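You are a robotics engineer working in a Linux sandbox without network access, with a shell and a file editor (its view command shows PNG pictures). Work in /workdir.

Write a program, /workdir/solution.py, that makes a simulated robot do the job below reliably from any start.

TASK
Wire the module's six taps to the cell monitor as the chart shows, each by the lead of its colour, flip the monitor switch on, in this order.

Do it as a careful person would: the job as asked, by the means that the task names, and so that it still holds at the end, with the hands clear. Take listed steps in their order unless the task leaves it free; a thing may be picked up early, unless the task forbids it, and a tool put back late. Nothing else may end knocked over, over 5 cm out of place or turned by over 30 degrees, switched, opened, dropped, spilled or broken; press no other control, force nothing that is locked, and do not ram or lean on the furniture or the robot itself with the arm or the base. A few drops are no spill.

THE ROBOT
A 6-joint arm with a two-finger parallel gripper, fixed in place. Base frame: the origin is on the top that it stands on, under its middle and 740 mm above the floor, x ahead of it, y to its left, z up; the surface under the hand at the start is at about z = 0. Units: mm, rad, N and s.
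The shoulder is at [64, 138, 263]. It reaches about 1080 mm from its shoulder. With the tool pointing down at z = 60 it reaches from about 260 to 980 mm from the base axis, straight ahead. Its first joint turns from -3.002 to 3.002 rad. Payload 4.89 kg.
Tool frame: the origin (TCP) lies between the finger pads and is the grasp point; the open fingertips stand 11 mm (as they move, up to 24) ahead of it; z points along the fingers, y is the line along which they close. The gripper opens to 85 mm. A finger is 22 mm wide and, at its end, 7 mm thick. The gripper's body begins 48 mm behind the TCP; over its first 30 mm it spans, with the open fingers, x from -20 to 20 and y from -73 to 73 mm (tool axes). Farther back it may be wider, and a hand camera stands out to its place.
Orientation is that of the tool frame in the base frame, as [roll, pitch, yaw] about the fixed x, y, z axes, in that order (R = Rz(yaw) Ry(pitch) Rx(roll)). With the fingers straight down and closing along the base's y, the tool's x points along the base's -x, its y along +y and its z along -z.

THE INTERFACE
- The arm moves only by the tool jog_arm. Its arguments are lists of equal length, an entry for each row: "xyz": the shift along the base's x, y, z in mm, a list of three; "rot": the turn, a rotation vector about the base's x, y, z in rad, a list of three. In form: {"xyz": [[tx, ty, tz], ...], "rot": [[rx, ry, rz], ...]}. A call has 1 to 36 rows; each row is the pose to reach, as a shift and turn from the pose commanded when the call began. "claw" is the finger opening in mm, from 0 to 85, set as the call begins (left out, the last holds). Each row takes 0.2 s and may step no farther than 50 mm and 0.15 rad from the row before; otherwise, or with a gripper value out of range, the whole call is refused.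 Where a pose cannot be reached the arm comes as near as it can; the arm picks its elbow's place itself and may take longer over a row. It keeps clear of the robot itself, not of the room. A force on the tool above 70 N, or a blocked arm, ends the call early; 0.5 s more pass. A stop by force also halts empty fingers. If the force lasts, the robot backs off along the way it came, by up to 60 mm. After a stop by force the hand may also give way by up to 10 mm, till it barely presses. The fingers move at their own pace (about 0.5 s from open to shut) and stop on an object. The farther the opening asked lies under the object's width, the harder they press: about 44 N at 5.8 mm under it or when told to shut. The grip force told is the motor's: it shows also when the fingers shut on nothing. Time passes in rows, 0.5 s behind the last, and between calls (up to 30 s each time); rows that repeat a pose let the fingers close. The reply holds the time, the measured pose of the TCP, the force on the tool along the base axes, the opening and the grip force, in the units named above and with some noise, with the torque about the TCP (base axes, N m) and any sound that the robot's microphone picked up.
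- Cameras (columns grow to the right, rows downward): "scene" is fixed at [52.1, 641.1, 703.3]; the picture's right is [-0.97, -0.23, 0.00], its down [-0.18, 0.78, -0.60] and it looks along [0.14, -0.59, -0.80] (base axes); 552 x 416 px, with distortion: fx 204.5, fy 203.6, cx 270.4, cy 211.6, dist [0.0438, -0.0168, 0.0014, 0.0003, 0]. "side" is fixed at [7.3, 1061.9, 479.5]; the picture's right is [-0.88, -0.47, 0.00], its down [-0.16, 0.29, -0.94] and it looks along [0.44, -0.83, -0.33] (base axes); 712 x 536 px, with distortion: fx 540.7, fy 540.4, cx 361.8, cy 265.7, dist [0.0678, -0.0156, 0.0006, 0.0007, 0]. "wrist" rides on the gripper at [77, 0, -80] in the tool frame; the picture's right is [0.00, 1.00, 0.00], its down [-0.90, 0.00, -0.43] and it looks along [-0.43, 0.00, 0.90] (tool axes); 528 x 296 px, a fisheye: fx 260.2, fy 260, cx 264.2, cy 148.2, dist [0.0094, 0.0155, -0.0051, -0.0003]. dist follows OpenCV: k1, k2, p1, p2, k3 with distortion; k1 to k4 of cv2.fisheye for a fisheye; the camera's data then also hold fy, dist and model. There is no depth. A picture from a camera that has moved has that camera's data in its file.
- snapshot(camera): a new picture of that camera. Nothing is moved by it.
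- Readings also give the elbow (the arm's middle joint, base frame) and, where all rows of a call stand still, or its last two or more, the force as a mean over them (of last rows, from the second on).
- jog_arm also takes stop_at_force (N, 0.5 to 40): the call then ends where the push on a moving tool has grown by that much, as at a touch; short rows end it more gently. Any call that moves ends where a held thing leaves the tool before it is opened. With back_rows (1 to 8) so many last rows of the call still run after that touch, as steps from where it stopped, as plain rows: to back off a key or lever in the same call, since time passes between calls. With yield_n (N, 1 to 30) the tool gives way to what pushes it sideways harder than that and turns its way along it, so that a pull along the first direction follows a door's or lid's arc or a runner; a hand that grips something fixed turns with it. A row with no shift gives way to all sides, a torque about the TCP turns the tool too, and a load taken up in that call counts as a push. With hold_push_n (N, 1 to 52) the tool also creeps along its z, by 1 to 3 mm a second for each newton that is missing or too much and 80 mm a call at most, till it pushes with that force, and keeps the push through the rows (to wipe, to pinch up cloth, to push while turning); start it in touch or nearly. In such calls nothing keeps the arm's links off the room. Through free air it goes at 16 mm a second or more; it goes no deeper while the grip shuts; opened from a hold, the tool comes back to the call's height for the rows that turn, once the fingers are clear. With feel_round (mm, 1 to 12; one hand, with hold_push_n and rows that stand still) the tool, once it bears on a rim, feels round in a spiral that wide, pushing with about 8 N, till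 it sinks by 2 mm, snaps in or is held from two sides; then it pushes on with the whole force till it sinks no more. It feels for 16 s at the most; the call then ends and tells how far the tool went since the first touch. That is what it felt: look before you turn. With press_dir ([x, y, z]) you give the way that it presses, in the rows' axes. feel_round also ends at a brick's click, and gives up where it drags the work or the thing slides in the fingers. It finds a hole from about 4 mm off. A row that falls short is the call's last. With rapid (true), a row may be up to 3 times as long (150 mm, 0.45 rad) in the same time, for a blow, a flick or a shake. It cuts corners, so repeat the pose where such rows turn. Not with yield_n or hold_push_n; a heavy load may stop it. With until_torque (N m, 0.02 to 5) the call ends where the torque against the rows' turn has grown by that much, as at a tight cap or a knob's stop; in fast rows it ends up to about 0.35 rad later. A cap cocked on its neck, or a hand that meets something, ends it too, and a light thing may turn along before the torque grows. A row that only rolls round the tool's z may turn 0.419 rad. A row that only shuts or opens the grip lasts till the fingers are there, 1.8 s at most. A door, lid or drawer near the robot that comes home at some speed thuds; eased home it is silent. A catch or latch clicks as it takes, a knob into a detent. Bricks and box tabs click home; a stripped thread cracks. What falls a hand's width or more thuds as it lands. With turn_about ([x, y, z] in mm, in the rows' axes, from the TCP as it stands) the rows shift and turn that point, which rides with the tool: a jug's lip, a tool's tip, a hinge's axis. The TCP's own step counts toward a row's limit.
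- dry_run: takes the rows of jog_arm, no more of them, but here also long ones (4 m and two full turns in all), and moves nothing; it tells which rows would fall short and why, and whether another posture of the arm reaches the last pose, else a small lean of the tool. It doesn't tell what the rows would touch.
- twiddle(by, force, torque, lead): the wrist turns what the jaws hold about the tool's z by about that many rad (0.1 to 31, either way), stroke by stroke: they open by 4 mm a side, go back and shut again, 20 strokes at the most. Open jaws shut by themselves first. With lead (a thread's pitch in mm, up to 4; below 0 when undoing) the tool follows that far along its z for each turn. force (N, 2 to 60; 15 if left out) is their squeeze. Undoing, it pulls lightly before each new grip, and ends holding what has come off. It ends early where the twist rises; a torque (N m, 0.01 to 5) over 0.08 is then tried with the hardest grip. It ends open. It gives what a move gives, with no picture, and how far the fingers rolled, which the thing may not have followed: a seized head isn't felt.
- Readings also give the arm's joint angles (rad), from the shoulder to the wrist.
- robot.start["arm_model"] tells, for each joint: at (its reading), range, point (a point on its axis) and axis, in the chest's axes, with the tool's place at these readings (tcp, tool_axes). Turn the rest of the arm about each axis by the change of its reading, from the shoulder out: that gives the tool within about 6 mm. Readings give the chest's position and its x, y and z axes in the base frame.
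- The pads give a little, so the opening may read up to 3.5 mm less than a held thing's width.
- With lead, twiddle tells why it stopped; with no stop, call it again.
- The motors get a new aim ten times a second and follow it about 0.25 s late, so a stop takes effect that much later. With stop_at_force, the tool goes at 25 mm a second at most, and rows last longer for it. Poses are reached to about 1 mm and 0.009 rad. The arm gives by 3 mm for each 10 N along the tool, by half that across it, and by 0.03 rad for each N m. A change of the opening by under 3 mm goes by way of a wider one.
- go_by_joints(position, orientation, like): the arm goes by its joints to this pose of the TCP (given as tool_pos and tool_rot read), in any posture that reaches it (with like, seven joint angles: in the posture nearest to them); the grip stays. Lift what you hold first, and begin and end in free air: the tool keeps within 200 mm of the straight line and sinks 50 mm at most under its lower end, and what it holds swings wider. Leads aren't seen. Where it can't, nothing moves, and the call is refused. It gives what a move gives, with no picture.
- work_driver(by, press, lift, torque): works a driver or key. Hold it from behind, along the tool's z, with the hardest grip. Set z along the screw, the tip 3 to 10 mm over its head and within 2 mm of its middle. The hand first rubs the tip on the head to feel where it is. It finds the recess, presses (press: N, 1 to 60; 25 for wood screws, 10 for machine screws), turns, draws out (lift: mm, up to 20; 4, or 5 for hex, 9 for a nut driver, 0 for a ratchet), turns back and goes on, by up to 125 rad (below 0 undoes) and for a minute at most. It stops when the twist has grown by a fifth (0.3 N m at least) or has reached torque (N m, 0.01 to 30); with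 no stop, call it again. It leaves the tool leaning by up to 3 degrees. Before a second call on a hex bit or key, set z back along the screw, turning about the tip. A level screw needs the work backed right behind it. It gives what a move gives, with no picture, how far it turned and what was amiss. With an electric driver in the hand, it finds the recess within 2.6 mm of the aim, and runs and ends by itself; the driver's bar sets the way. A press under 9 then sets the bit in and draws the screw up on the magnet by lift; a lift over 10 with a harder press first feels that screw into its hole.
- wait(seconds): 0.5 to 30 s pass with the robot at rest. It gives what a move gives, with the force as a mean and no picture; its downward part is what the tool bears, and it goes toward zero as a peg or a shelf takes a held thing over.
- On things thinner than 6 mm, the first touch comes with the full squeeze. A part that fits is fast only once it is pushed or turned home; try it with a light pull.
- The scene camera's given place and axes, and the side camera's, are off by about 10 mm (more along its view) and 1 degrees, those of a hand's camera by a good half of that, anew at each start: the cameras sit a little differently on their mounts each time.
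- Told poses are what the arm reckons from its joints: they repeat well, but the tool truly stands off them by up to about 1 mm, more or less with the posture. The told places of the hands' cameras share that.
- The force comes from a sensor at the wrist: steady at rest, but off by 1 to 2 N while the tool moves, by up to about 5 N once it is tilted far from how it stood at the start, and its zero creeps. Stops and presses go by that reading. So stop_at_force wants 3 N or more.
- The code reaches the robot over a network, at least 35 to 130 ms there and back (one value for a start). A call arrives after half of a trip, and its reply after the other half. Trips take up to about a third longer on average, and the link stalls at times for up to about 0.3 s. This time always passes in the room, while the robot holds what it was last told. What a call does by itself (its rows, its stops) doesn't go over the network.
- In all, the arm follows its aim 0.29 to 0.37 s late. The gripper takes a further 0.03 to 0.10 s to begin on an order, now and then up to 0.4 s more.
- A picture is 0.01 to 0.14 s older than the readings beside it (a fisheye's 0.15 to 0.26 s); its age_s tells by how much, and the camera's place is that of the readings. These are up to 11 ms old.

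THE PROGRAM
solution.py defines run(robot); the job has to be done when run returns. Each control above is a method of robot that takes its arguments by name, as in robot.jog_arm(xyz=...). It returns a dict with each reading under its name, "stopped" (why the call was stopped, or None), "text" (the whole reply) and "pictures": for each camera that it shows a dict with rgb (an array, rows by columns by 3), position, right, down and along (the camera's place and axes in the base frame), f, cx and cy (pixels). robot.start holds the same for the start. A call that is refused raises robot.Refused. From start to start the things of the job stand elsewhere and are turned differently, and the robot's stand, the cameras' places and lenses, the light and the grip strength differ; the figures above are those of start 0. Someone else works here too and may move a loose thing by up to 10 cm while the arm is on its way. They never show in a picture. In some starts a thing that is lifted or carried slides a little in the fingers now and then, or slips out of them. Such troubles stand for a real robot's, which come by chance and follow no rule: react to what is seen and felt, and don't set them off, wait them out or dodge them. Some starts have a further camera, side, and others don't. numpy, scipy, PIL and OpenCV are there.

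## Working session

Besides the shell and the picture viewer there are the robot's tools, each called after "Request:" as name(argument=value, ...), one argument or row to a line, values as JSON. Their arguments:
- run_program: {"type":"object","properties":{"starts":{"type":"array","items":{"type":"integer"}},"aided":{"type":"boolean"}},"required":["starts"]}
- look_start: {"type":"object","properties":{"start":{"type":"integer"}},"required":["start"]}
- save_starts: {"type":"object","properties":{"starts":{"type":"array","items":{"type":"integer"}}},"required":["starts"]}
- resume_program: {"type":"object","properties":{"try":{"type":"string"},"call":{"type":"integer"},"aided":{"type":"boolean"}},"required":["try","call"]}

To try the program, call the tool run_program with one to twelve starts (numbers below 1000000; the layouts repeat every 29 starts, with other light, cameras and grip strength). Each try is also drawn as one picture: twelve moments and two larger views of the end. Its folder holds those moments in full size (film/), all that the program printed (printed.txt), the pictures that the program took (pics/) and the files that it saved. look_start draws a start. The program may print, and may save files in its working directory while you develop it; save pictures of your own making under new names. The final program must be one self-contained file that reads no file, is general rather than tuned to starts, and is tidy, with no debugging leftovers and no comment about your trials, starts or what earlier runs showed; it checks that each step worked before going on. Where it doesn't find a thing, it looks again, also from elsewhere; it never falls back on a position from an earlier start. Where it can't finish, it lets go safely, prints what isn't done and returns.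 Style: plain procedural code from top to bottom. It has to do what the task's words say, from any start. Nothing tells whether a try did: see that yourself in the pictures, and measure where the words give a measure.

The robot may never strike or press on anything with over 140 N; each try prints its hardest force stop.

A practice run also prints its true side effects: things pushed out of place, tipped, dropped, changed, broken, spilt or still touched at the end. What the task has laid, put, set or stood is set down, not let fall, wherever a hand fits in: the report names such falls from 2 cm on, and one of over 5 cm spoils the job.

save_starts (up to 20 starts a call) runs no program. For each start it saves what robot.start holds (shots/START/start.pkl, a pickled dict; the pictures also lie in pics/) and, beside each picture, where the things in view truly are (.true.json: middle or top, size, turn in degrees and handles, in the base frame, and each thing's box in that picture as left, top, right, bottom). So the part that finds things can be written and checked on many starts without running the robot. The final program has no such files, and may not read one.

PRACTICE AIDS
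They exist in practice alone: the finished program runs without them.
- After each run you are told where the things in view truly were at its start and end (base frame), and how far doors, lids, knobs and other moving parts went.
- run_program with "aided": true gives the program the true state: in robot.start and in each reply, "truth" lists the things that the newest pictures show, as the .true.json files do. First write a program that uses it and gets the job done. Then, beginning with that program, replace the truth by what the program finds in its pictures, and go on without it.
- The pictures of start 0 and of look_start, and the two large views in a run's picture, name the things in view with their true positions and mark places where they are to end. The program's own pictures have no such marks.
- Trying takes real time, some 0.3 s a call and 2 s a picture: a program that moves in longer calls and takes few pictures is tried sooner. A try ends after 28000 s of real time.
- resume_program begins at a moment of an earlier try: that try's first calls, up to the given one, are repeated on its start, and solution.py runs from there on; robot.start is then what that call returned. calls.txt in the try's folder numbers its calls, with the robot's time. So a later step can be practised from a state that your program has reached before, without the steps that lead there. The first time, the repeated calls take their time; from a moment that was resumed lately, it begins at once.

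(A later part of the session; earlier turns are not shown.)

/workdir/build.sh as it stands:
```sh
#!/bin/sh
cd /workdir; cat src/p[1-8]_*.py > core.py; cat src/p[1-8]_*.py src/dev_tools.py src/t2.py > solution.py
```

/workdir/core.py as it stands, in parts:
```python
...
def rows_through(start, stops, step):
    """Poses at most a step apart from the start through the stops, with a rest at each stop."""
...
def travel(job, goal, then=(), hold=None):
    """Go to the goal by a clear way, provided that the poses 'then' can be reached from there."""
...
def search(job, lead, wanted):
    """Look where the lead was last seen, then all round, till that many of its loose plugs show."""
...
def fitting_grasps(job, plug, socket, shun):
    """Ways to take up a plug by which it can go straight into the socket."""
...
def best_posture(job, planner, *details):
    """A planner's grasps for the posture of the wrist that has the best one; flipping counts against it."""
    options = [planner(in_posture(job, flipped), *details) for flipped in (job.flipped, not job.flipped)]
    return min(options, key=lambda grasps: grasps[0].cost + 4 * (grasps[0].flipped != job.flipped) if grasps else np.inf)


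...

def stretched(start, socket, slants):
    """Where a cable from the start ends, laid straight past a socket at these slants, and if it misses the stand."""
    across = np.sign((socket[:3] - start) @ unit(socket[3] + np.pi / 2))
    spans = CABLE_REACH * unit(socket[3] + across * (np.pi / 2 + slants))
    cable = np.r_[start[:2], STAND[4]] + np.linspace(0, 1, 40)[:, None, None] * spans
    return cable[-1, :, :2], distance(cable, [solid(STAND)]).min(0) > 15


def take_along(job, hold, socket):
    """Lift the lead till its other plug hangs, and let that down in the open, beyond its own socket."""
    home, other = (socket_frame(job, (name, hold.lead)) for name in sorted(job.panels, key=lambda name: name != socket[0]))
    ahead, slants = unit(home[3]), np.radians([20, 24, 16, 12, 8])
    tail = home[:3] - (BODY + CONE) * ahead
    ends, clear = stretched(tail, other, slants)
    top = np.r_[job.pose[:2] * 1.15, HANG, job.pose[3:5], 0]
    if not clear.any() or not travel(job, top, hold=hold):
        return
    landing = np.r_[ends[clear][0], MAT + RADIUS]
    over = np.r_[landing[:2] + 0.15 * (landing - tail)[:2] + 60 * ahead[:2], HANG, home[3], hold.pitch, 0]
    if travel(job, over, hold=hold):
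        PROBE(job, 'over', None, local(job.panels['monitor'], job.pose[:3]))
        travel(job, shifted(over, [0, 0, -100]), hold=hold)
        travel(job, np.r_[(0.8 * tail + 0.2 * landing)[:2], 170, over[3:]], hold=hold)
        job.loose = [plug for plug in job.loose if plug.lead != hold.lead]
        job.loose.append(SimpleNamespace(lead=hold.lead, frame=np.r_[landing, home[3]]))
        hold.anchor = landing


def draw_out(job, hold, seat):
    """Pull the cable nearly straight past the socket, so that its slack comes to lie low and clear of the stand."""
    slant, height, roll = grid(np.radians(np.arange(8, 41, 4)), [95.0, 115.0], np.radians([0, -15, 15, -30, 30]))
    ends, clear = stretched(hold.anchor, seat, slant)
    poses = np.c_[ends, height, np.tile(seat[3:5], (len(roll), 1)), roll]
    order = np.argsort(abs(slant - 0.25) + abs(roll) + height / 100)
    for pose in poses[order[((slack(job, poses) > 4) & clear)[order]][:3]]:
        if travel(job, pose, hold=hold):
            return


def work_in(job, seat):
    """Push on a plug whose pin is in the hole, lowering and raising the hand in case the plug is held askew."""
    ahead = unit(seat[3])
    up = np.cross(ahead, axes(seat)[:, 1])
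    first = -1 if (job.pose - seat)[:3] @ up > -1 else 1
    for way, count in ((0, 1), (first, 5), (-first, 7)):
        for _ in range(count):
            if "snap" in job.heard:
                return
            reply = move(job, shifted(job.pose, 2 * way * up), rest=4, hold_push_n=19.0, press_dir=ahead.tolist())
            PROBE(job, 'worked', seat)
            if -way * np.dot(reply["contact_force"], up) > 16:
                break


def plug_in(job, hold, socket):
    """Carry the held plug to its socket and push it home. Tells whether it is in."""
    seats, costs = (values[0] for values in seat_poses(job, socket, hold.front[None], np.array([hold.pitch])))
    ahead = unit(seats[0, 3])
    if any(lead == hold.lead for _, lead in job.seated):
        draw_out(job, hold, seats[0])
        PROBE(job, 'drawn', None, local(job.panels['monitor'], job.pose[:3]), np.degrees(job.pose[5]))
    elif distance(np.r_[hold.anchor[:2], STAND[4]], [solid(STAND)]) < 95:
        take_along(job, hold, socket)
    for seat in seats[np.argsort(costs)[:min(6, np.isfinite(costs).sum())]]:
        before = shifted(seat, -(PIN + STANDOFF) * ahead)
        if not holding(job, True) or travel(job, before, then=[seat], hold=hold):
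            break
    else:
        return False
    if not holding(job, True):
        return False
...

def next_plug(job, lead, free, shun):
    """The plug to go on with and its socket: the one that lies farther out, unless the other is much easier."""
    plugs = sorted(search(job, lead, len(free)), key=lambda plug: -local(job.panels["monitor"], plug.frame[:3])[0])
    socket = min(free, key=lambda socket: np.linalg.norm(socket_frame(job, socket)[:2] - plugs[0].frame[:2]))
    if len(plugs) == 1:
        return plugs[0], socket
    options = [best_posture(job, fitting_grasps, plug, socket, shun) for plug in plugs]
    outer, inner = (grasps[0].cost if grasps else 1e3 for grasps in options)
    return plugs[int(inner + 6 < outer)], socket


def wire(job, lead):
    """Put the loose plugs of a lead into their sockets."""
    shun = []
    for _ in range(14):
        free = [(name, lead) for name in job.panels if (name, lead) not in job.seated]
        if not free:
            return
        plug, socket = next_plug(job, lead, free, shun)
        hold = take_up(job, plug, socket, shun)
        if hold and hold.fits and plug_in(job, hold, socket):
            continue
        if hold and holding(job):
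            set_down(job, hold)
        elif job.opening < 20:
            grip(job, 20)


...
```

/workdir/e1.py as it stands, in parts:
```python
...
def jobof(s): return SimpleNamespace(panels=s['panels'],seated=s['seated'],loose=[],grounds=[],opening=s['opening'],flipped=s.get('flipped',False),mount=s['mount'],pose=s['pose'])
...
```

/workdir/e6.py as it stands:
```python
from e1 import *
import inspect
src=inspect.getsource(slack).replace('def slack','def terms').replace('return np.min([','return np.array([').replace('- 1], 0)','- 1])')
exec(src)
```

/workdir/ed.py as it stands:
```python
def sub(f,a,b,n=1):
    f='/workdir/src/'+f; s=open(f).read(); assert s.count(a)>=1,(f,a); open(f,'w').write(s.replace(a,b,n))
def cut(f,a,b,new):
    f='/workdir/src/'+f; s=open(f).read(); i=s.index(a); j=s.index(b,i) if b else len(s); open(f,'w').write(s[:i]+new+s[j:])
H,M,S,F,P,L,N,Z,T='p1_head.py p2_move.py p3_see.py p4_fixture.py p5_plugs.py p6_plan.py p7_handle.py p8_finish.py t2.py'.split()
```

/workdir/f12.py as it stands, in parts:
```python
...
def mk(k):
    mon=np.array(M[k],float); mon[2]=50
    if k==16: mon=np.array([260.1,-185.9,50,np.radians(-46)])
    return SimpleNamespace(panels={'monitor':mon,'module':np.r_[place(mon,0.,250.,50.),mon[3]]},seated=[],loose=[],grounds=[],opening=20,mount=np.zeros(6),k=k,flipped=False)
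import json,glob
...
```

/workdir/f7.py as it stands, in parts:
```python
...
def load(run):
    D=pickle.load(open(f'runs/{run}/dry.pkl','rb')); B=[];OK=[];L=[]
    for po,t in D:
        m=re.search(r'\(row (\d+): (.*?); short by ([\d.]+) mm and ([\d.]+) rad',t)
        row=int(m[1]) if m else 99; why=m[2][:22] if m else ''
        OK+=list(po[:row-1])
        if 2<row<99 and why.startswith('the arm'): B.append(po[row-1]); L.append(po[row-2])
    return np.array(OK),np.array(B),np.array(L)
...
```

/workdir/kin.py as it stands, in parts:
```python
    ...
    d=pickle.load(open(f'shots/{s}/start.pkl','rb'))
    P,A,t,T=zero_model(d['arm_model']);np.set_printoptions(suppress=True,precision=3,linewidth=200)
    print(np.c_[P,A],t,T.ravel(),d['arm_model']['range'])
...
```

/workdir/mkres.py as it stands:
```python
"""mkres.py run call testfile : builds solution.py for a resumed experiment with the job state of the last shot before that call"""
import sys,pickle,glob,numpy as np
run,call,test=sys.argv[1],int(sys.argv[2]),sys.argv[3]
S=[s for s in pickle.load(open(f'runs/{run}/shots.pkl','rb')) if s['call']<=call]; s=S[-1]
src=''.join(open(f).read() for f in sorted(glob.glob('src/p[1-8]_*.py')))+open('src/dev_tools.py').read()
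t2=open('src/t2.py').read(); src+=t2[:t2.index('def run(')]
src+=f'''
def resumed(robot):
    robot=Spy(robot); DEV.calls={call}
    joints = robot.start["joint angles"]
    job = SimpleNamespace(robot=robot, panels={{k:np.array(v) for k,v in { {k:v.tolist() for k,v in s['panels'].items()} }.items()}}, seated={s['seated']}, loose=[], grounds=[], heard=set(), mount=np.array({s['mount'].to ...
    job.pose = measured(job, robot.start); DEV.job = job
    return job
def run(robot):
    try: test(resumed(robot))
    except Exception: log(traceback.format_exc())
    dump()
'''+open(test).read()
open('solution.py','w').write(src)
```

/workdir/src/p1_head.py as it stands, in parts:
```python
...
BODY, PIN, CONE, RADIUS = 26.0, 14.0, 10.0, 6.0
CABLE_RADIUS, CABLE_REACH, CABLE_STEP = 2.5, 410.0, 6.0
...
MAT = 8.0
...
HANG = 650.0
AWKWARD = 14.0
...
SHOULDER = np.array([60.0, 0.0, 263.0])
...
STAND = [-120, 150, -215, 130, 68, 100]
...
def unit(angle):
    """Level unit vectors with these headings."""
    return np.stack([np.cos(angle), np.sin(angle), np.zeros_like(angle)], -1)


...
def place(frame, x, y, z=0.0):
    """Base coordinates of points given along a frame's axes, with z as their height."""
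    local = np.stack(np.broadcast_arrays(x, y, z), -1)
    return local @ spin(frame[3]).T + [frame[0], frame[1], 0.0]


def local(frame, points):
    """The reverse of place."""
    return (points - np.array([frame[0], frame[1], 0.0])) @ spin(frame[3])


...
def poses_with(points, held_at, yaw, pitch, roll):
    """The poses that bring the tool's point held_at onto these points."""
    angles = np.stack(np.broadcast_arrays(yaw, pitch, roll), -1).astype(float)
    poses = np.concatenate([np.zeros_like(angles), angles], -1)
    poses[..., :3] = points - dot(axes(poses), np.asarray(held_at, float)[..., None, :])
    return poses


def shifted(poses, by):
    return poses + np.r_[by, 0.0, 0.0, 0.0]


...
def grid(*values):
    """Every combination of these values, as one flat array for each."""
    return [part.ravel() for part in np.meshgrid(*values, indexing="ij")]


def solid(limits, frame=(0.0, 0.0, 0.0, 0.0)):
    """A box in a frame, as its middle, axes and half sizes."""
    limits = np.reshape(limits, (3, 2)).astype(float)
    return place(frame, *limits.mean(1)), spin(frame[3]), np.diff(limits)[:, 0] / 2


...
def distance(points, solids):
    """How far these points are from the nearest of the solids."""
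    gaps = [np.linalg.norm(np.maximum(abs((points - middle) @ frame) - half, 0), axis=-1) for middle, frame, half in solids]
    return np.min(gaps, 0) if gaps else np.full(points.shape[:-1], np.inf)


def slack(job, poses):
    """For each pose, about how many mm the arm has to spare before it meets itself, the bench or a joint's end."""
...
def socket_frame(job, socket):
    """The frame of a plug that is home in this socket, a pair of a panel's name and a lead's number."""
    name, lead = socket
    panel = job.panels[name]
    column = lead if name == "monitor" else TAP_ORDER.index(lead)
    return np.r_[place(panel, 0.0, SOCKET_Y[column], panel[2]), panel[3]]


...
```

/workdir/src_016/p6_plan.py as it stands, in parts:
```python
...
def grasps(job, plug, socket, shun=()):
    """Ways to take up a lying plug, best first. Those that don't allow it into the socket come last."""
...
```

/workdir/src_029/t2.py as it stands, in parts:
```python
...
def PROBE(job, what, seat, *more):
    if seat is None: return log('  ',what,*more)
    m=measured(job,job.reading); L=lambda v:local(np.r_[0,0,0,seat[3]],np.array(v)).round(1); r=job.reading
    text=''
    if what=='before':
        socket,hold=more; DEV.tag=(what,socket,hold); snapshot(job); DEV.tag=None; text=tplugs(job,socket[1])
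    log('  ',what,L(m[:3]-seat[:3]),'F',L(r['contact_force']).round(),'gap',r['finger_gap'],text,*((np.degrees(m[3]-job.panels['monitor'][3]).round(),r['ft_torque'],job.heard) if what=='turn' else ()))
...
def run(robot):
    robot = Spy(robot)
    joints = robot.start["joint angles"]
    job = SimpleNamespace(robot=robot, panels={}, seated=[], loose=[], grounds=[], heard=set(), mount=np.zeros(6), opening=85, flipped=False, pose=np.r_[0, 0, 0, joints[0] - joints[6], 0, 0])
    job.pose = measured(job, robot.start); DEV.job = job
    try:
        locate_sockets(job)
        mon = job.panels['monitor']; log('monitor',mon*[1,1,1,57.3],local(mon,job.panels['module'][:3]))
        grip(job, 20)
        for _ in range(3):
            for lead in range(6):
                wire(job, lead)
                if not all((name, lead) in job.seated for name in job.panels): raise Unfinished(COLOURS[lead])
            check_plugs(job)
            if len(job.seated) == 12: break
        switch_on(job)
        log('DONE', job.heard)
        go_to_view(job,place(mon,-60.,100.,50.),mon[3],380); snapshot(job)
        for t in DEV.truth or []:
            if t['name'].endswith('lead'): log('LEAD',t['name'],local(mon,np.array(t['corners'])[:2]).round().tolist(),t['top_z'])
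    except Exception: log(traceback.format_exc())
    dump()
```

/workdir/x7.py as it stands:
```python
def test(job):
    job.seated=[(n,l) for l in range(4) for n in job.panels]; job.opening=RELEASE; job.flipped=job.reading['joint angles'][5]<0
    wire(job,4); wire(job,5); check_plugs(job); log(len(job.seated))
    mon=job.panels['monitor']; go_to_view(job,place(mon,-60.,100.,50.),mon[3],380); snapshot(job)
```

View /workdir/runs/030_start37/film.png

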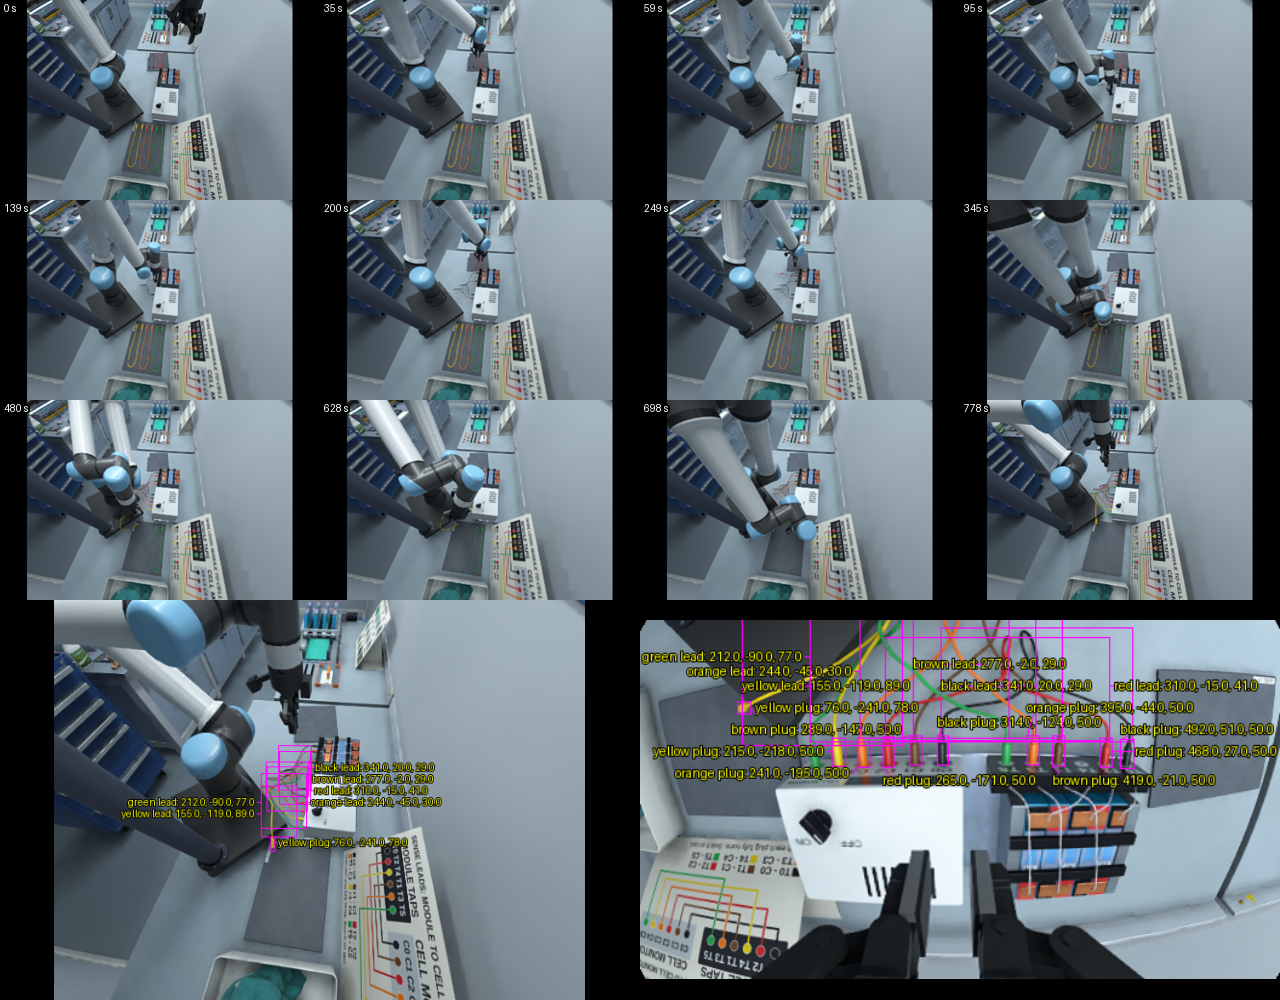

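```bash
cd /workdir; python - <<'E'
from e6 import *
s=pickle.load(open('shots/8/start.pkl','rb')); m=s['arm_model']; print(np.array(m['range']).round(3).tolist(), m['at'])
S=pickle.load(open('runs/030_start37/shots.pkl','rb')); s=[s for s in S if s['flipped']][0]; job=jobof(s); print(job.pose)
mon=job.panels['monitor']
p0=np.r_[place(mon,-72,-178.,55.),0.84,0.05,0.14]; p1=np.r_[p0[:2]*1.15,650,0.84,0.05,0]
rows=rows_through(p0,[p1],60.)
src=inspect.getsource(slack).replace('def slack','def jj').replace('    root =','    return np.c_[first,second,bend,fourth,last]\n    root =')
exec(src); np.set_printoptions(precision=2)
print(np.c_[rows[:,2],jj(job,rows),slack(job,rows)])
E
grep -n "joint angles" -r runs/030_start37/printed.txt | head -2; sed -n 1,12p runs/030_start37/calls.txt; cat kin.py | head -40
```

```text
[[-2.967, 2.967], [-1.658, 1.955], [0.0, 0.0], [0.035, 2.862], [-1.152, 4.765], [-2.967, 2.967], [-3.054, 3.054]] [-1.0561, -0.14329, 0.0, 1.71828, 1.57551, 1.57149, -1.05715]
[  91.9 -277.4  105.1    0.8    0.1    0.1]
[[ 114.5    -1.9     0.34    2.19   -0.71    0.41   -2.44]
 [ 174.     -1.9     0.21    2.13   -0.89    0.41   -3.42]
 [ 233.5    -1.9     0.11    2.05   -1.06    0.4    -4.18]
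 [ 293.     -1.91    0.04    1.96   -1.22    0.4   -20.84]
 [ 352.5    -1.91   -0.01    1.84   -1.38    0.4   -52.29]
 [ 412.     -1.91   -0.03    1.71   -1.53    0.39  -82.59]
 [ 471.5    -1.91   -0.03    1.55   -1.68    0.39 -112.27]
 [ 531.     -1.92   -0.01    1.38   -1.83    0.39 -142.08]
 [ 590.5    -1.92    0.04    1.17   -1.99    0.38 -173.15]
 [ 650.     -1.92    0.11    0.92   -2.16    0.38 -207.58]
 [ 650.     -1.92    0.11    0.92   -2.16    0.38 -207.58]
 [ 650.     -1.92    0.11    0.92   -2.16    0.38 -207.58]]
1 4.0 s dry_run
2 5.8 s jog_arm
3 5.9 s snapshot
4 7.8 s dry_run
5 10.2 s jog_arm
6 10.3 s snapshot
7 10.4 s dry_run
8 12.8 s jog_arm
9 12.9 s snapshot
10 13.0 s dry_run
11 15.3 s jog_arm
12 15.3 s snapshot
import numpy as np,pickle
from scipy.spatial.transform import Rotation as Rot
def zero_model(m):
    P=np.array(m['point'],float);A=np.array(m['axis'],float);q=np.array(m['at'])
    tcp=np.array(m['tcp'],float);T=np.array(m['tool_axes'],float).T
    for i in range(7):
        if not A[i].any(): continue
        R=Rot.from_rotvec(-q[i]*A[i]/np.linalg.norm(A[i])).as_matrix()
        P[i+1:]=(P[i+1:]-P[i])@R.T+P[i];A[i+1:]=A[i+1:]@R.T
        tcp=R@(tcp-P[i])+P[i];T=R@T
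    return P,A,tcp,T
if __name__=='__main__':
  for s in (0,3,7,17):
    d=pickle.load(open(f'shots/{s}/start.pkl','rb'))
    P,A,t,T=zero_model(d['arm_model']);np.set_printoptions(suppress=True,precision=3,linewidth=200)
    print(np.c_[P,A],t,T.ravel(),d['arm_model']['range'])
def ik(p,R,s=1):
    z=R[:,2];W=p-242*z;dx=W[0]-60;r=np.hypot(dx,W[1])
    if r<135: return None
    q1=np.arctan2(W[1],dx)-np.arcsin(134/r)
    e=np.array([np.cos(q1),np.sin(q1),0]);l=np.array([-e[1],e[0],0])
    q6=s*np.arccos(z@l);a=np.cross(l,z)/np.sin(q6);u=-a
    w1=W-100*u;rad=(w1-[60,0,0])@e;h=w1[2]-263;d=np.hypot(rad,h)
    c=(d*d-425**2-392**2)/(2*425*392)
    if abs(c)>1: return None
    q4=np.arccos(c);q2=np.arctan2(rad,h)-np.arctan2(392*np.sin(q4),425+392*c)
    phi=np.arctan2(-u[2],u@e);q5=q2+q4-phi
    q5=(q5+1.3)%(2*np.pi)-1.3
    q7=np.arctan2(R[:,0]@np.cross(z,a),R[:,0]@a)
    return np.array([q1,q2,0,q4,q5,q6,q7]),rad,h,W,e,l,u
def hand(yaw,pitch=0,roll=0):
    return (Rot.from_euler('z',yaw)*Rot.from_euler('x',roll)*Rot.from_euler('y',-pitch)).as_matrix()@np.diag([-1.,1,-1])
```

```bash
cd /workdir; cat > f14.py <<'E'
from e6 import *
np.set_printoptions(precision=2)
job=SimpleNamespace(panels={},seated=[],flipped=False)
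for fl in (False,True):
  job.flipped=fl
  for hang in (700,):
    for pitch in (45,55,65,75):
      for off in (0,0.15,0.3):
        r=np.array([330,360,400,450,500,560,620,680,760]); b=np.zeros(len(r))-1.4
        po=np.c_[(SHOULDER+r[:,None]*unit(b))[:,:2],np.full(len(r),hang),b+off,np.full(len(r),np.radians(pitch)),b*0]
        T=terms(job,po); print(fl,pitch,off,' '.join(f'{v:.0f}({k})' for v,k in zip(T.min(0),T.argmin(0))))
E
python f14.py
```

```text
False 45 0 -41(3) 2(3) 19(15) -7(14) 7(14) 19(15) 19(15) 19(15) 19(15)
False 45 0.15 -65(3) -21(3) 15(3) -19(14) -10(14) 13(13) 19(15) 19(15) 19(15)
False 45 0.3 -75(3) -35(3) 0(3) -30(14) -22(14) 2(13) 15(13) 19(15) 19(15)
False 55 0 -130(3) -35(3) 15(3) -5(14) -6(14) 19(15) 19(15) 19(15) 19(15)
False 55 0.15 -154(3) -63(3) -10(3) -12(14) -25(14) 4(13) 18(13) 19(15) 19(15)
False 55 0.3 -134(3) -74(3) -26(3) -20(14) -40(14) -9(13) 7(13) 18(13) 19(15)
False 65 0 -130(3) -92(3) -7(3) -2(14) -14(14) 15(13) 19(15) 19(15) 19(15)
False 65 0.15 -186(3) -115(3) -36(3) -5(14) -34(14) -3(13) 12(13) 19(15) 19(15)
False 65 0.3 -212(3) -113(3) -51(3) -9(14) -51(14) -19(13) -1(13) 12(13) 19(15)
False 75 0 -130(3) -130(3) -27(3) -4(14) -20(14) 11(13) 19(15) 19(15) 19(15)
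False 75 0.15 -198(3) -183(3) -59(3) -7(14) -43(14) -9(13) 8(13) 19(15) 19(15)
False 75 0.3 -245(3) -147(3) -71(3) -19(3) -61(14) -26(13) -6(13) 8(13) 19(15)
True 45 0 -130(1) -106(1) -91(1) -84(1) -86(1) -104(1) -125(1) -112(1) -136(0)
True 45 0.15 -159(1) -128(1) -107(1) -96(1) -96(1) -113(1) -132(1) -118(1) -137(0)
True 45 0.3 -184(1) -151(1) -127(1) -113(1) -111(1) -129(1) -142(1) -128(1) -142(0)
True 55 0 -176(1) -86(1) -62(14) -39(1) -34(1) -37(1) -54(1) -82(1) -92(0)
True 55 0.15 -233(1) -124(1) -81(13) -56(1) -47(1) -47(1) -64(1) -89(1) -95(0)
True 55 0.3 -233(1) -159(1) -109(1) -79(1) -66(1) -64(1) -84(1) -99(1) -102(0)
True 65 0 -148(1) -93(1) -51(14) -34(14) -4(13) 11(2) 5(2) -0(1) -47(0)
True 65 0.15 -285(1) -160(1) -71(13) -57(13) -26(13) -2(13) 7(1) -10(1) -50(0)
True 65 0.3 -337(1) -199(1) -95(1) -75(13) -43(13) -17(13) -9(1) -29(1) -59(0)
True 75 0 -130(3) -130(3) -27(3) -48(14) -10(13) -1(2) -5(2) -8(2) -11(2)
True 75 0.15 -338(1) -315(1) -59(3) -80(14) -35(13) -8(13) 9(13) 6(2) -5(0)
True 75 0.3 -395(1) -284(1) -82(1) -90(13) -54(13) -25(13) -5(13) 9(13) -14(0)
```

```bash
cd /workdir; python - <<'E'
from ed import *
cut(N,'def stretched','def work_in','''def take_along(job, hold, socket):
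    """Lift the lead till its other plug hangs, carry it past the socket and let that plug down in the open."""
    home = socket_frame(job, socket)
    onward = np.sign(local(home, job.pose[:3])[1])
    landing = place(home, -115.0, -290.0 * onward, MAT + RADIUS)
    pitch, roll = grid(*2 * [np.radians([0, -15, 15, -30, 30, -45, 45])])
    for spot, yaw in ((1.15 * job.pose[:2], job.pose[3]), (landing[:2], home[3])):
        poses = poses_with(np.r_[spot, HANG], [60.0, 0.0, 30.0], yaw, pitch, roll)
        cost = np.hypot(pitch, roll) + np.maximum(15 - slack(job, poses), 0)
        if not any(travel(job, pose, hold=hold) for pose in poses[np.argsort(cost)[:3]]):
            return
        PROBE(job, 'aloft', None, local(job.panels['monitor'], job.pose[:3]), np.degrees(job.pose[3:]))
    job.loose = [plug for plug in job.loose if plug.lead != hold.lead]
    job.loose.append(SimpleNamespace(lead=hold.lead, frame=np.r_[landing, home[3]]))
    hold.anchor = landing
    travel(job, shifted(job.pose, [0, 0, -130]), hold=hold)
    travel(job, np.r_[place(home, -60.0, 0.0, 170.0), home[3], hold.pitch, 0], hold=hold)


def draw_out(job, hold, seat):
    """Pull the cable nearly straight past the socket, so that its slack comes to lie low and clear of the stand."""
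    across = np.sign((seat[:3] - hold.anchor) @ unit(seat[3] + np.pi / 2))
    slant, height, roll = grid(np.radians(np.arange(8, 41, 4)), [95.0, 115.0], np.radians([0, -15, 15, -30, 30]))
    spans = CABLE_REACH * unit(seat[3] + across * (np.pi / 2 + slant))
    cable = np.r_[hold.anchor[:2], STAND[4]] + np.linspace(0, 1, 40)[:, None, None] * spans
    poses = np.c_[cable[-1, :, :2], height, np.tile(seat[3:5], (len(roll), 1)), roll]
    good = (slack(job, poses) > 4) & (distance(cable, [solid(STAND)]).min(0) > 15)
    for pose in poses[good][np.argsort((abs(slant - 0.25) + abs(roll) + height / 100)[good])][:3]:
        if travel(job, pose, hold=hold):
            return


''')
sub(N,'''    elif distance(np.r_[hold.anchor[:2], STAND[4]], [solid(STAND)]) < 95:
''','''    elif job.lifting:
''')
cut(N,'def next_plug','def wire','''def next_plug(job, lead, free, shun):
    """The plug to go on with and its socket. If one of two loose plugs lies badly, the other is to take it along."""
    plugs = sorted(search(job, lead, len(free)), key=lambda plug: -local(job.panels["monitor"], plug.frame[:3])[0])
    options = [fitting_grasps(job, plug, ("module", lead), shun) for plug in plugs if len(plugs) == 2]
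    costs = [grasps[0].cost if grasps else np.inf for grasps in options]
    job.lifting = max(costs, default=0) > 1.5 * AWKWARD
    if job.lifting:
        return plugs[np.argmin(costs)], ("module", lead)
    return plugs[0], min(free, key=lambda socket: np.linalg.norm(socket_frame(job, socket)[:2] - plugs[0].frame[:2]))


''')
sub(L,'''for flipped in (job.flipped, not job.flipped)]''','''for flipped in {False, not job.lifting}]''')
sub(T,'flipped=False,','flipped=False, lifting=False,')
E
sed -i 's/reading=robot.start, /reading=robot.start, lifting=False, /' mkres.py; sed -i 's/k=k,flipped=False/k=k,flipped=False,lifting=False/' f12.py; sed -i "s/loose=\[\],grounds/lifting=False,loose=[],grounds/" e1.py
./build.sh
cat > f15.py <<'E'
from f12 import *
def two(k):
    job=mk(k); P=plugs(job); line=f'L{k}'
    for l in range(6):
        job.loose=list(P.values()); job.seated=[(n,j) for n in job.panels for j in range(l)]
        c=[]
        for i in (1,0):
            G=fitting_grasps(job,P[l,i],('module',l),[]); c.append(f'{G[0].cost:.0f}' if G else '-')
        P.pop((l,0));P.pop((l,1)); line+=' '+'/'.join(c)
    return line
if __name__=='__main__': print('\n'.join(Pool(2).map(two,[0,1,2,3,4,6,7,8,10,11,14,16,17,18,24,25])))
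E
python f15.py; python mkres.py 029_start37 231 x7.py
```

```text
L0 4/4 4/4 4/4 4/4 4/6 4/4
L1 4/4 4/4 4/4 4/5 7/- 4/4
L2 4/4 4/4 4/4 4/4 5/8 4/4
L3 4/4 5/5 4/4 5/5 4/6 5/5
L4 12/- 4/4 4/7 4/5 5/5 -/5
L6 4/4 4/4 4/4 4/5 7/- 7/4
L7 4/4 4/4 4/4 5/8 -/- 4/4
L8 4/4 4/4 4/4 4/5 9/- 7/4
L10 4/4 4/4 4/4 4/5 7/- 6/4
L11 4/4 4/4 4/4 5/8 -/- 4/4
L14 4/4 4/4 4/4 4/5 7/- 6/4
L16 4/4 4/4 4/4 4/5 7/- 11/4
L17 12/23 4/4 4/6 4/5 5/5 -/4
L18 4/4 4/4 4/4 4/6 14/- 5/5
L24 4/4 4/4 4/4 4/4 6/9 4/4
L25 4/4 4/4 4/4 4/5 7/- 8/4
```

```bash
cd /workdir; awk '/search orange/{f=1} f' runs/029_start36/log.txt | grep -v -e LEAD -e contrast -e before -e pushed -e knob -e turn -e ground -e 'take_up True' | cut -c1-175 | head -32
```

```text
[180 304s] search orange [([-6.9, -162.2, 89.7], 0.92), ([-46.9, -162.9, 89.7], 0.91)] truth (-48,-174,14|90,90) (-8,-174,14|90,90)
[184 309s]  hover ([-7.8, -162.2, 90.3], 0.9, 'd', 22, 'ypr', [-0.0, 3.0, 4.0], 'cost', 4.5, '', '')
[199 337s]  plug_in ('monitor', 3) True roll -12
[202 341s] search orange [([-49.8, -157.2, 63.9], 0.92)] truth (-55,-168,14|-116,90) (-12,-17,50|-0,91)
[215 367s]  hover ([-49.8, -157.6, 63.3], 0.91, 'd', 10, 'ypr', [0.0, 12.0, 0.0], 'cost', 2.9, 'FETCH', 'FLIP')
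[229 392s]  set_down [  16.8 -325.5  -26.7]
[239 408s] search orange [([18.4, -326.3, -34.7], 0.93)] truth (8,-320,14|144,90) (-12,-17,50|-0,90)
[243 414s]  hover ([17.6, -327.1, -35.9], 0.92, 'd', 22, 'ypr', [-0.0, 0.0, 0.0], 'cost', 1.2, '', '')
[253 437s]    drawn [-148.97  377.13   95.  ] 0.0
[261 450s]  plug_in ('module', 3) True roll 0
[264 455s] search yellow [([-119.1, -162.3, 90.3], 0.91), ([-79.1, -162.5, 89.1], 0.9)] truth (-120,-174,14|90,90) (-80,-174,14|90,90)
[275 472s]  hover ([-79.4, -161.8, 89.7], 0.89, 'd', 22, 'ypr', [0.0, 7.0, 0.0], 'cost', 2.7, '', 'FLIP')
[290 498s]  plug_in ('monitor', 4) True roll 2
[300 512s] search yellow [([-120.5, -160.4, 75.0], 0.9)] truth (-124,-172,14|74,90) (-12,-51,50|-0,91)
[306 524s]  hover ([-120.4, -160.8, 74.8], 0.87, 'd', 112, 'ypr', [-126.0, -25.0, 0.0], 'cost', 9.3, 'FETCH', '')
[320 550s]  set_down [ -55.9 -209.3  113.8]
[323 556s] search yellow [([-96.0, -233.0, 139.5], 0.91)] truth (-88,-241,14|-40,90) (-12,-51,50|-0,91)
[328 569s]  hover ([-96.1, -233.5, 140.8], 0.84, 'd', 22, 'ypr', [25.0, 18.0, 0.0], 'cost', 10.5, '', '')
[338 592s]    drawn [-148.97  343.13   95.  ] 0.0
[346 605s]  plug_in ('module', 4) True roll 0
[349 610s] search green [([64.9, -162.5, 89.7], 0.87), ([24.8, -163.3, 90.3], 0.86)] truth 
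[353 615s]  hover ([64.4, -162.4, 89.7], 0.87, 'd', 22, 'ypr', [0.0, 3.0, 0.0], 'cost', 7.8, '', '')
[368 643s]  plug_in ('monitor', 5) True roll 52
[371 647s] search green [([39.4, -168.9, 18.4], 0.87)] truth 
[378 663s]  hover ([39.0, -168.9, 18.4], 0.84, 'd', 67, 'ypr', [-10.0, -12.0, 0.0], 'cost', 5.7, 'FETCH', '')
[392 686s]  set_down [  53.1 -259.1    8.9]
[395 689s] search green [([53.5, -263.0, 1.7], 0.89)] truth 
[399 695s]  hover ([53.5, -262.8, 3.0], 0.86, 'd', 22, 'ypr', [-0.0, 7.0, 0.0], 'cost', 1.1, '', '')
[409 717s]    drawn [-148.97  309.13   95.  ] 0.0
[416 734s]    felt [-4.3 -0.1  0.6] F [ 2. -0. -1.] gap 11.6 
[418 737s]    worked [-0.4 -0.2  0.2] F [-17.  -1.   4.] gap 11.2 
[420 740s]  plug_in ('module', 5) True roll 0
```

Request:
resume_program(
  try="runs/029_start37",
  call=231,
  aided=true,
)

```text
start 37: the program ran to its end; ended at 694 s after 171 calls; force stops 0; side effects: none; picture: runs/031_start37/film.png
truly, at the start (base frame, mm): black lead middle [593.0, 293.0, 10.0]; black plug middle [493.0, 197.0, 14.0], turned 142.0 degrees; black plug middle [525.0, 173.0, 14.0], turned 142.0 degrees; brown lead middle [707.0, 205.0, 10.0]; brown plug middle [606.0, 109.0, 14.0], turned 142.0 degrees; brown plug middle [638.0, 84.0, 14.0], turned 142.0 degrees; red lead middle [650.0, 249.0, 10.0]; red plug middle [550.0, 153.0, 14.0], turned 142.0 degrees; red plug middle [581.0, 128.0, 14.0], turned 142.0 degrees; orange lead middle [33.0, -401.0, 10.0]; orange plug middle [117.0, -291.0, 14.0], turned -46.0 degrees; orange plug middle [145.0, -320.0, 14.0], turned -46.0 degrees; yellow lead middle [-17.0, -350.0, 10.0]; yellow plug middle [66.0, -240.0, 14.0], turned -46.0 degrees; yellow plug middle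 [94.0, -268.0, 14.0], turned -46.0 degrees; green lead middle [83.0, -453.0, 10.0]
truly, at the end (base frame, mm): black lead middle [341.0, 19.0, 27.0]; black plug middle [314.0, -124.0, 50.0], turned -136.0 degrees; black plug middle [492.0, 51.0, 50.0], turned -135.0 degrees; brown lead middle [275.0, -11.0, 27.0]; brown plug middle [289.0, -147.0, 50.0], turned 43.0 degrees; brown plug middle [419.0, -21.0, 50.0], turned -135.0 degrees; red lead middle [311.0, -16.0, 37.0]; red plug middle [265.0, -171.0, 50.0], turned -137.0 degrees; red plug middle [468.0, 27.0, 50.0], turned -135.0 degrees; orange lead middle [245.0, -47.0, 28.0]; orange plug middle [395.0, -44.0, 50.0], turned 44.0 degrees; orange plug middle [241.0, -195.0, 50.0], turned -136.0 degrees; yellow lead middle [267.0, -35.0, 31.0]; yellow plug middle [216.0, -219.0, 50.0], turned -137.0 degrees; yellow plug middle [443.0, 4.0, 50.0], turned -135.0 degrees; green lead middle [247.0, -73.0, 46.0]
```

```bash
cd /workdir; cut -c1-190 runs/031_start37/log.txt | head -60
```

```text
[237 403s] search yellow [([-100.7, -160.7, 89.8], 0.91), ([-71.2, -151.9, 92.2], 0.9)] truth (-101,-173,14|89,90) (-72,-164,14|92,90)
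[243 415s]  hover ([-71.8, -151.4, 93.4], 0.89, 'd', 127, 'ypr', [-23.0, -35.0, 0.0], 'cost', 13.5, 'FETCH', '')
[245 419s]    ground 7.8
[249 425s]  take_up True gap 2.8
[256 437s]  set_down [ -11.1 -162.8  100.4]
[259 440s] search yellow [([-38.3, -171.9, 119.2], 0.91), ([-106.6, -160.1, 108.1], 0.91)] truth (-104,-172,14|108,90) (-34,-183,14|119,90)
[263 446s]  hover ([-39.1, -172.2, 119.8], 0.9, 'd', 22, 'ypr', [-12.0, -4.0, 4.0], 'cost', 6.0, '', '')
[265 451s]    ground 7.7
[270 459s]  take_up True gap 11.5
[271 459s] DRY (row 10: the arm would meet the robot's body; short by 53.0 mm and 0.0 rad; no clear postu
[272 459s] DRY (row 10: the arm would meet the robot's body; short by 53.0 mm and 0.0 rad; no clear postu
[273 459s] DRY (row 12: the arm would meet the robot's body; short by 50.0 mm and 0.0 rad; no clear postu
[273 459s]    no route [   0.6 -152.   107.4] [680.     1.08   0.     0.  ]
[275 467s]    aloft [   8.01 -149.71  678.98] [62.06  0.   15.  ]
[277 474s]    aloft [-53.96 548.94 678.98] [-45.41   0.    15.  ]
[286 486s]    before [-19.5   0.4   0.4] F [0. 0. 1.] gap 11.2 (-120,521,14|-104,90) (-29,266,53|0,93)
[287 488s]    pushed [-14.7   0.    0. ] F [-3.  0. -1.] gap 11.2 
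[288 496s]    felt [-6.3  0.4 -3.6] F [-1. -0.  0.] gap 11.5 
[290 499s]    worked [-4.5 -0.2 -4.5] F [-18.   2.   4.] gap 11.2 
[291 501s]    worked [-0.8 -0.3 -3.5] F [-11.   1.   0.] gap 11.2 
[293 504s]  plug_in ('module', 4) True roll 0
[296 508s] search yellow [([-104.5, 528.0, 74.3], 0.9)] truth (-107,518,14|74,90) (-11,266,50|0,91)
[307 527s]  hover ([-104.2, 529.2, 75.0], 0.88, 'd', 22, 'ypr', [0.0, 3.0, 0.0], 'cost', 3.0, '', 'FLIP')
[309 532s]    ground 7.8
[314 539s]  take_up True gap 11.5
[314 539s]    drawn [-110.4   507.25   61.69] 0.18221856507541614
[319 550s]    before [-18.7  -0.2  -0.9] F [-0.  1.  0.] gap 11.5 (-31,-52,49|0,90) (-11,266,50|0,91)
[320 553s]    pushed [ 0.5 -0.7 -0.3] F [-2.  0.  0.] gap 11.5 
[322 556s]  plug_in ('monitor', 4) True roll -16
[332 570s] search green [([42.9, -162.2, 90.3], 0.87), ([82.6, -162.4, 90.2], 0.86)] truth 
[336 577s]  hover ([82.9, -162.0, 89.7], 0.86, 'd', 19, 'ypr', [0.0, 3.0, -4.0], 'cost', 12.9, '', '')
[338 582s]    ground 7.5
[341 587s]  take_up True gap 11.5
[346 598s]    before [-19.1   0.2   0.2] F [-1. -1.  0.] gap 11.5 
[347 601s]    pushed [ 0.1 -0.1 -0.9] F [-1. -2. -4.] gap 11.5 
[349 605s]  plug_in ('monitor', 5) True roll 18
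[352 610s] search green [([59.2, -166.6, -10.6], 0.86)] truth 
[358 622s]  hover ([59.9, -166.7, -11.8], 0.84, 'd', 82, 'ypr', [20.0, 0.0, 0.0], 'cost', 12.7, 'FETCH', '')
[360 626s]    ground 7.7
[363 631s]  take_up True gap 2.8
[370 645s]  set_down [  39.1 -193.    68.2]
[373 647s] search green [([48.1, -207.6, 27.0], 0.87)] truth 
[377 652s]  hover ([48.0, -207.5, 27.0], 0.87, 'd', 22, 'ypr', [-0.0, 3.0, 0.0], 'cost', 13.9, '', '')
[379 657s]    ground 7.4
[383 663s]  take_up True gap 11.5
[385 672s]    drawn [-148.89  309.15   95.  ] 0.0
[390 679s]    before [-18.7  -0.5   0.1] F [-0.  1.  0.] gap 11.5 
[391 682s]    pushed [ 0.  -0.5 -0.5] F [-2.  1.  1.] gap 11.5 
[393 685s]  plug_in ('module', 5) True roll -12
[396 689s]    contrast [0.59, 0.37, 1.07, 1.04, 0.89, 0.67]
[399 692s]    contrast [0.51, 0.49, 1.14, 1.06, 0.97, 0.65]
[399 692s] 12
```

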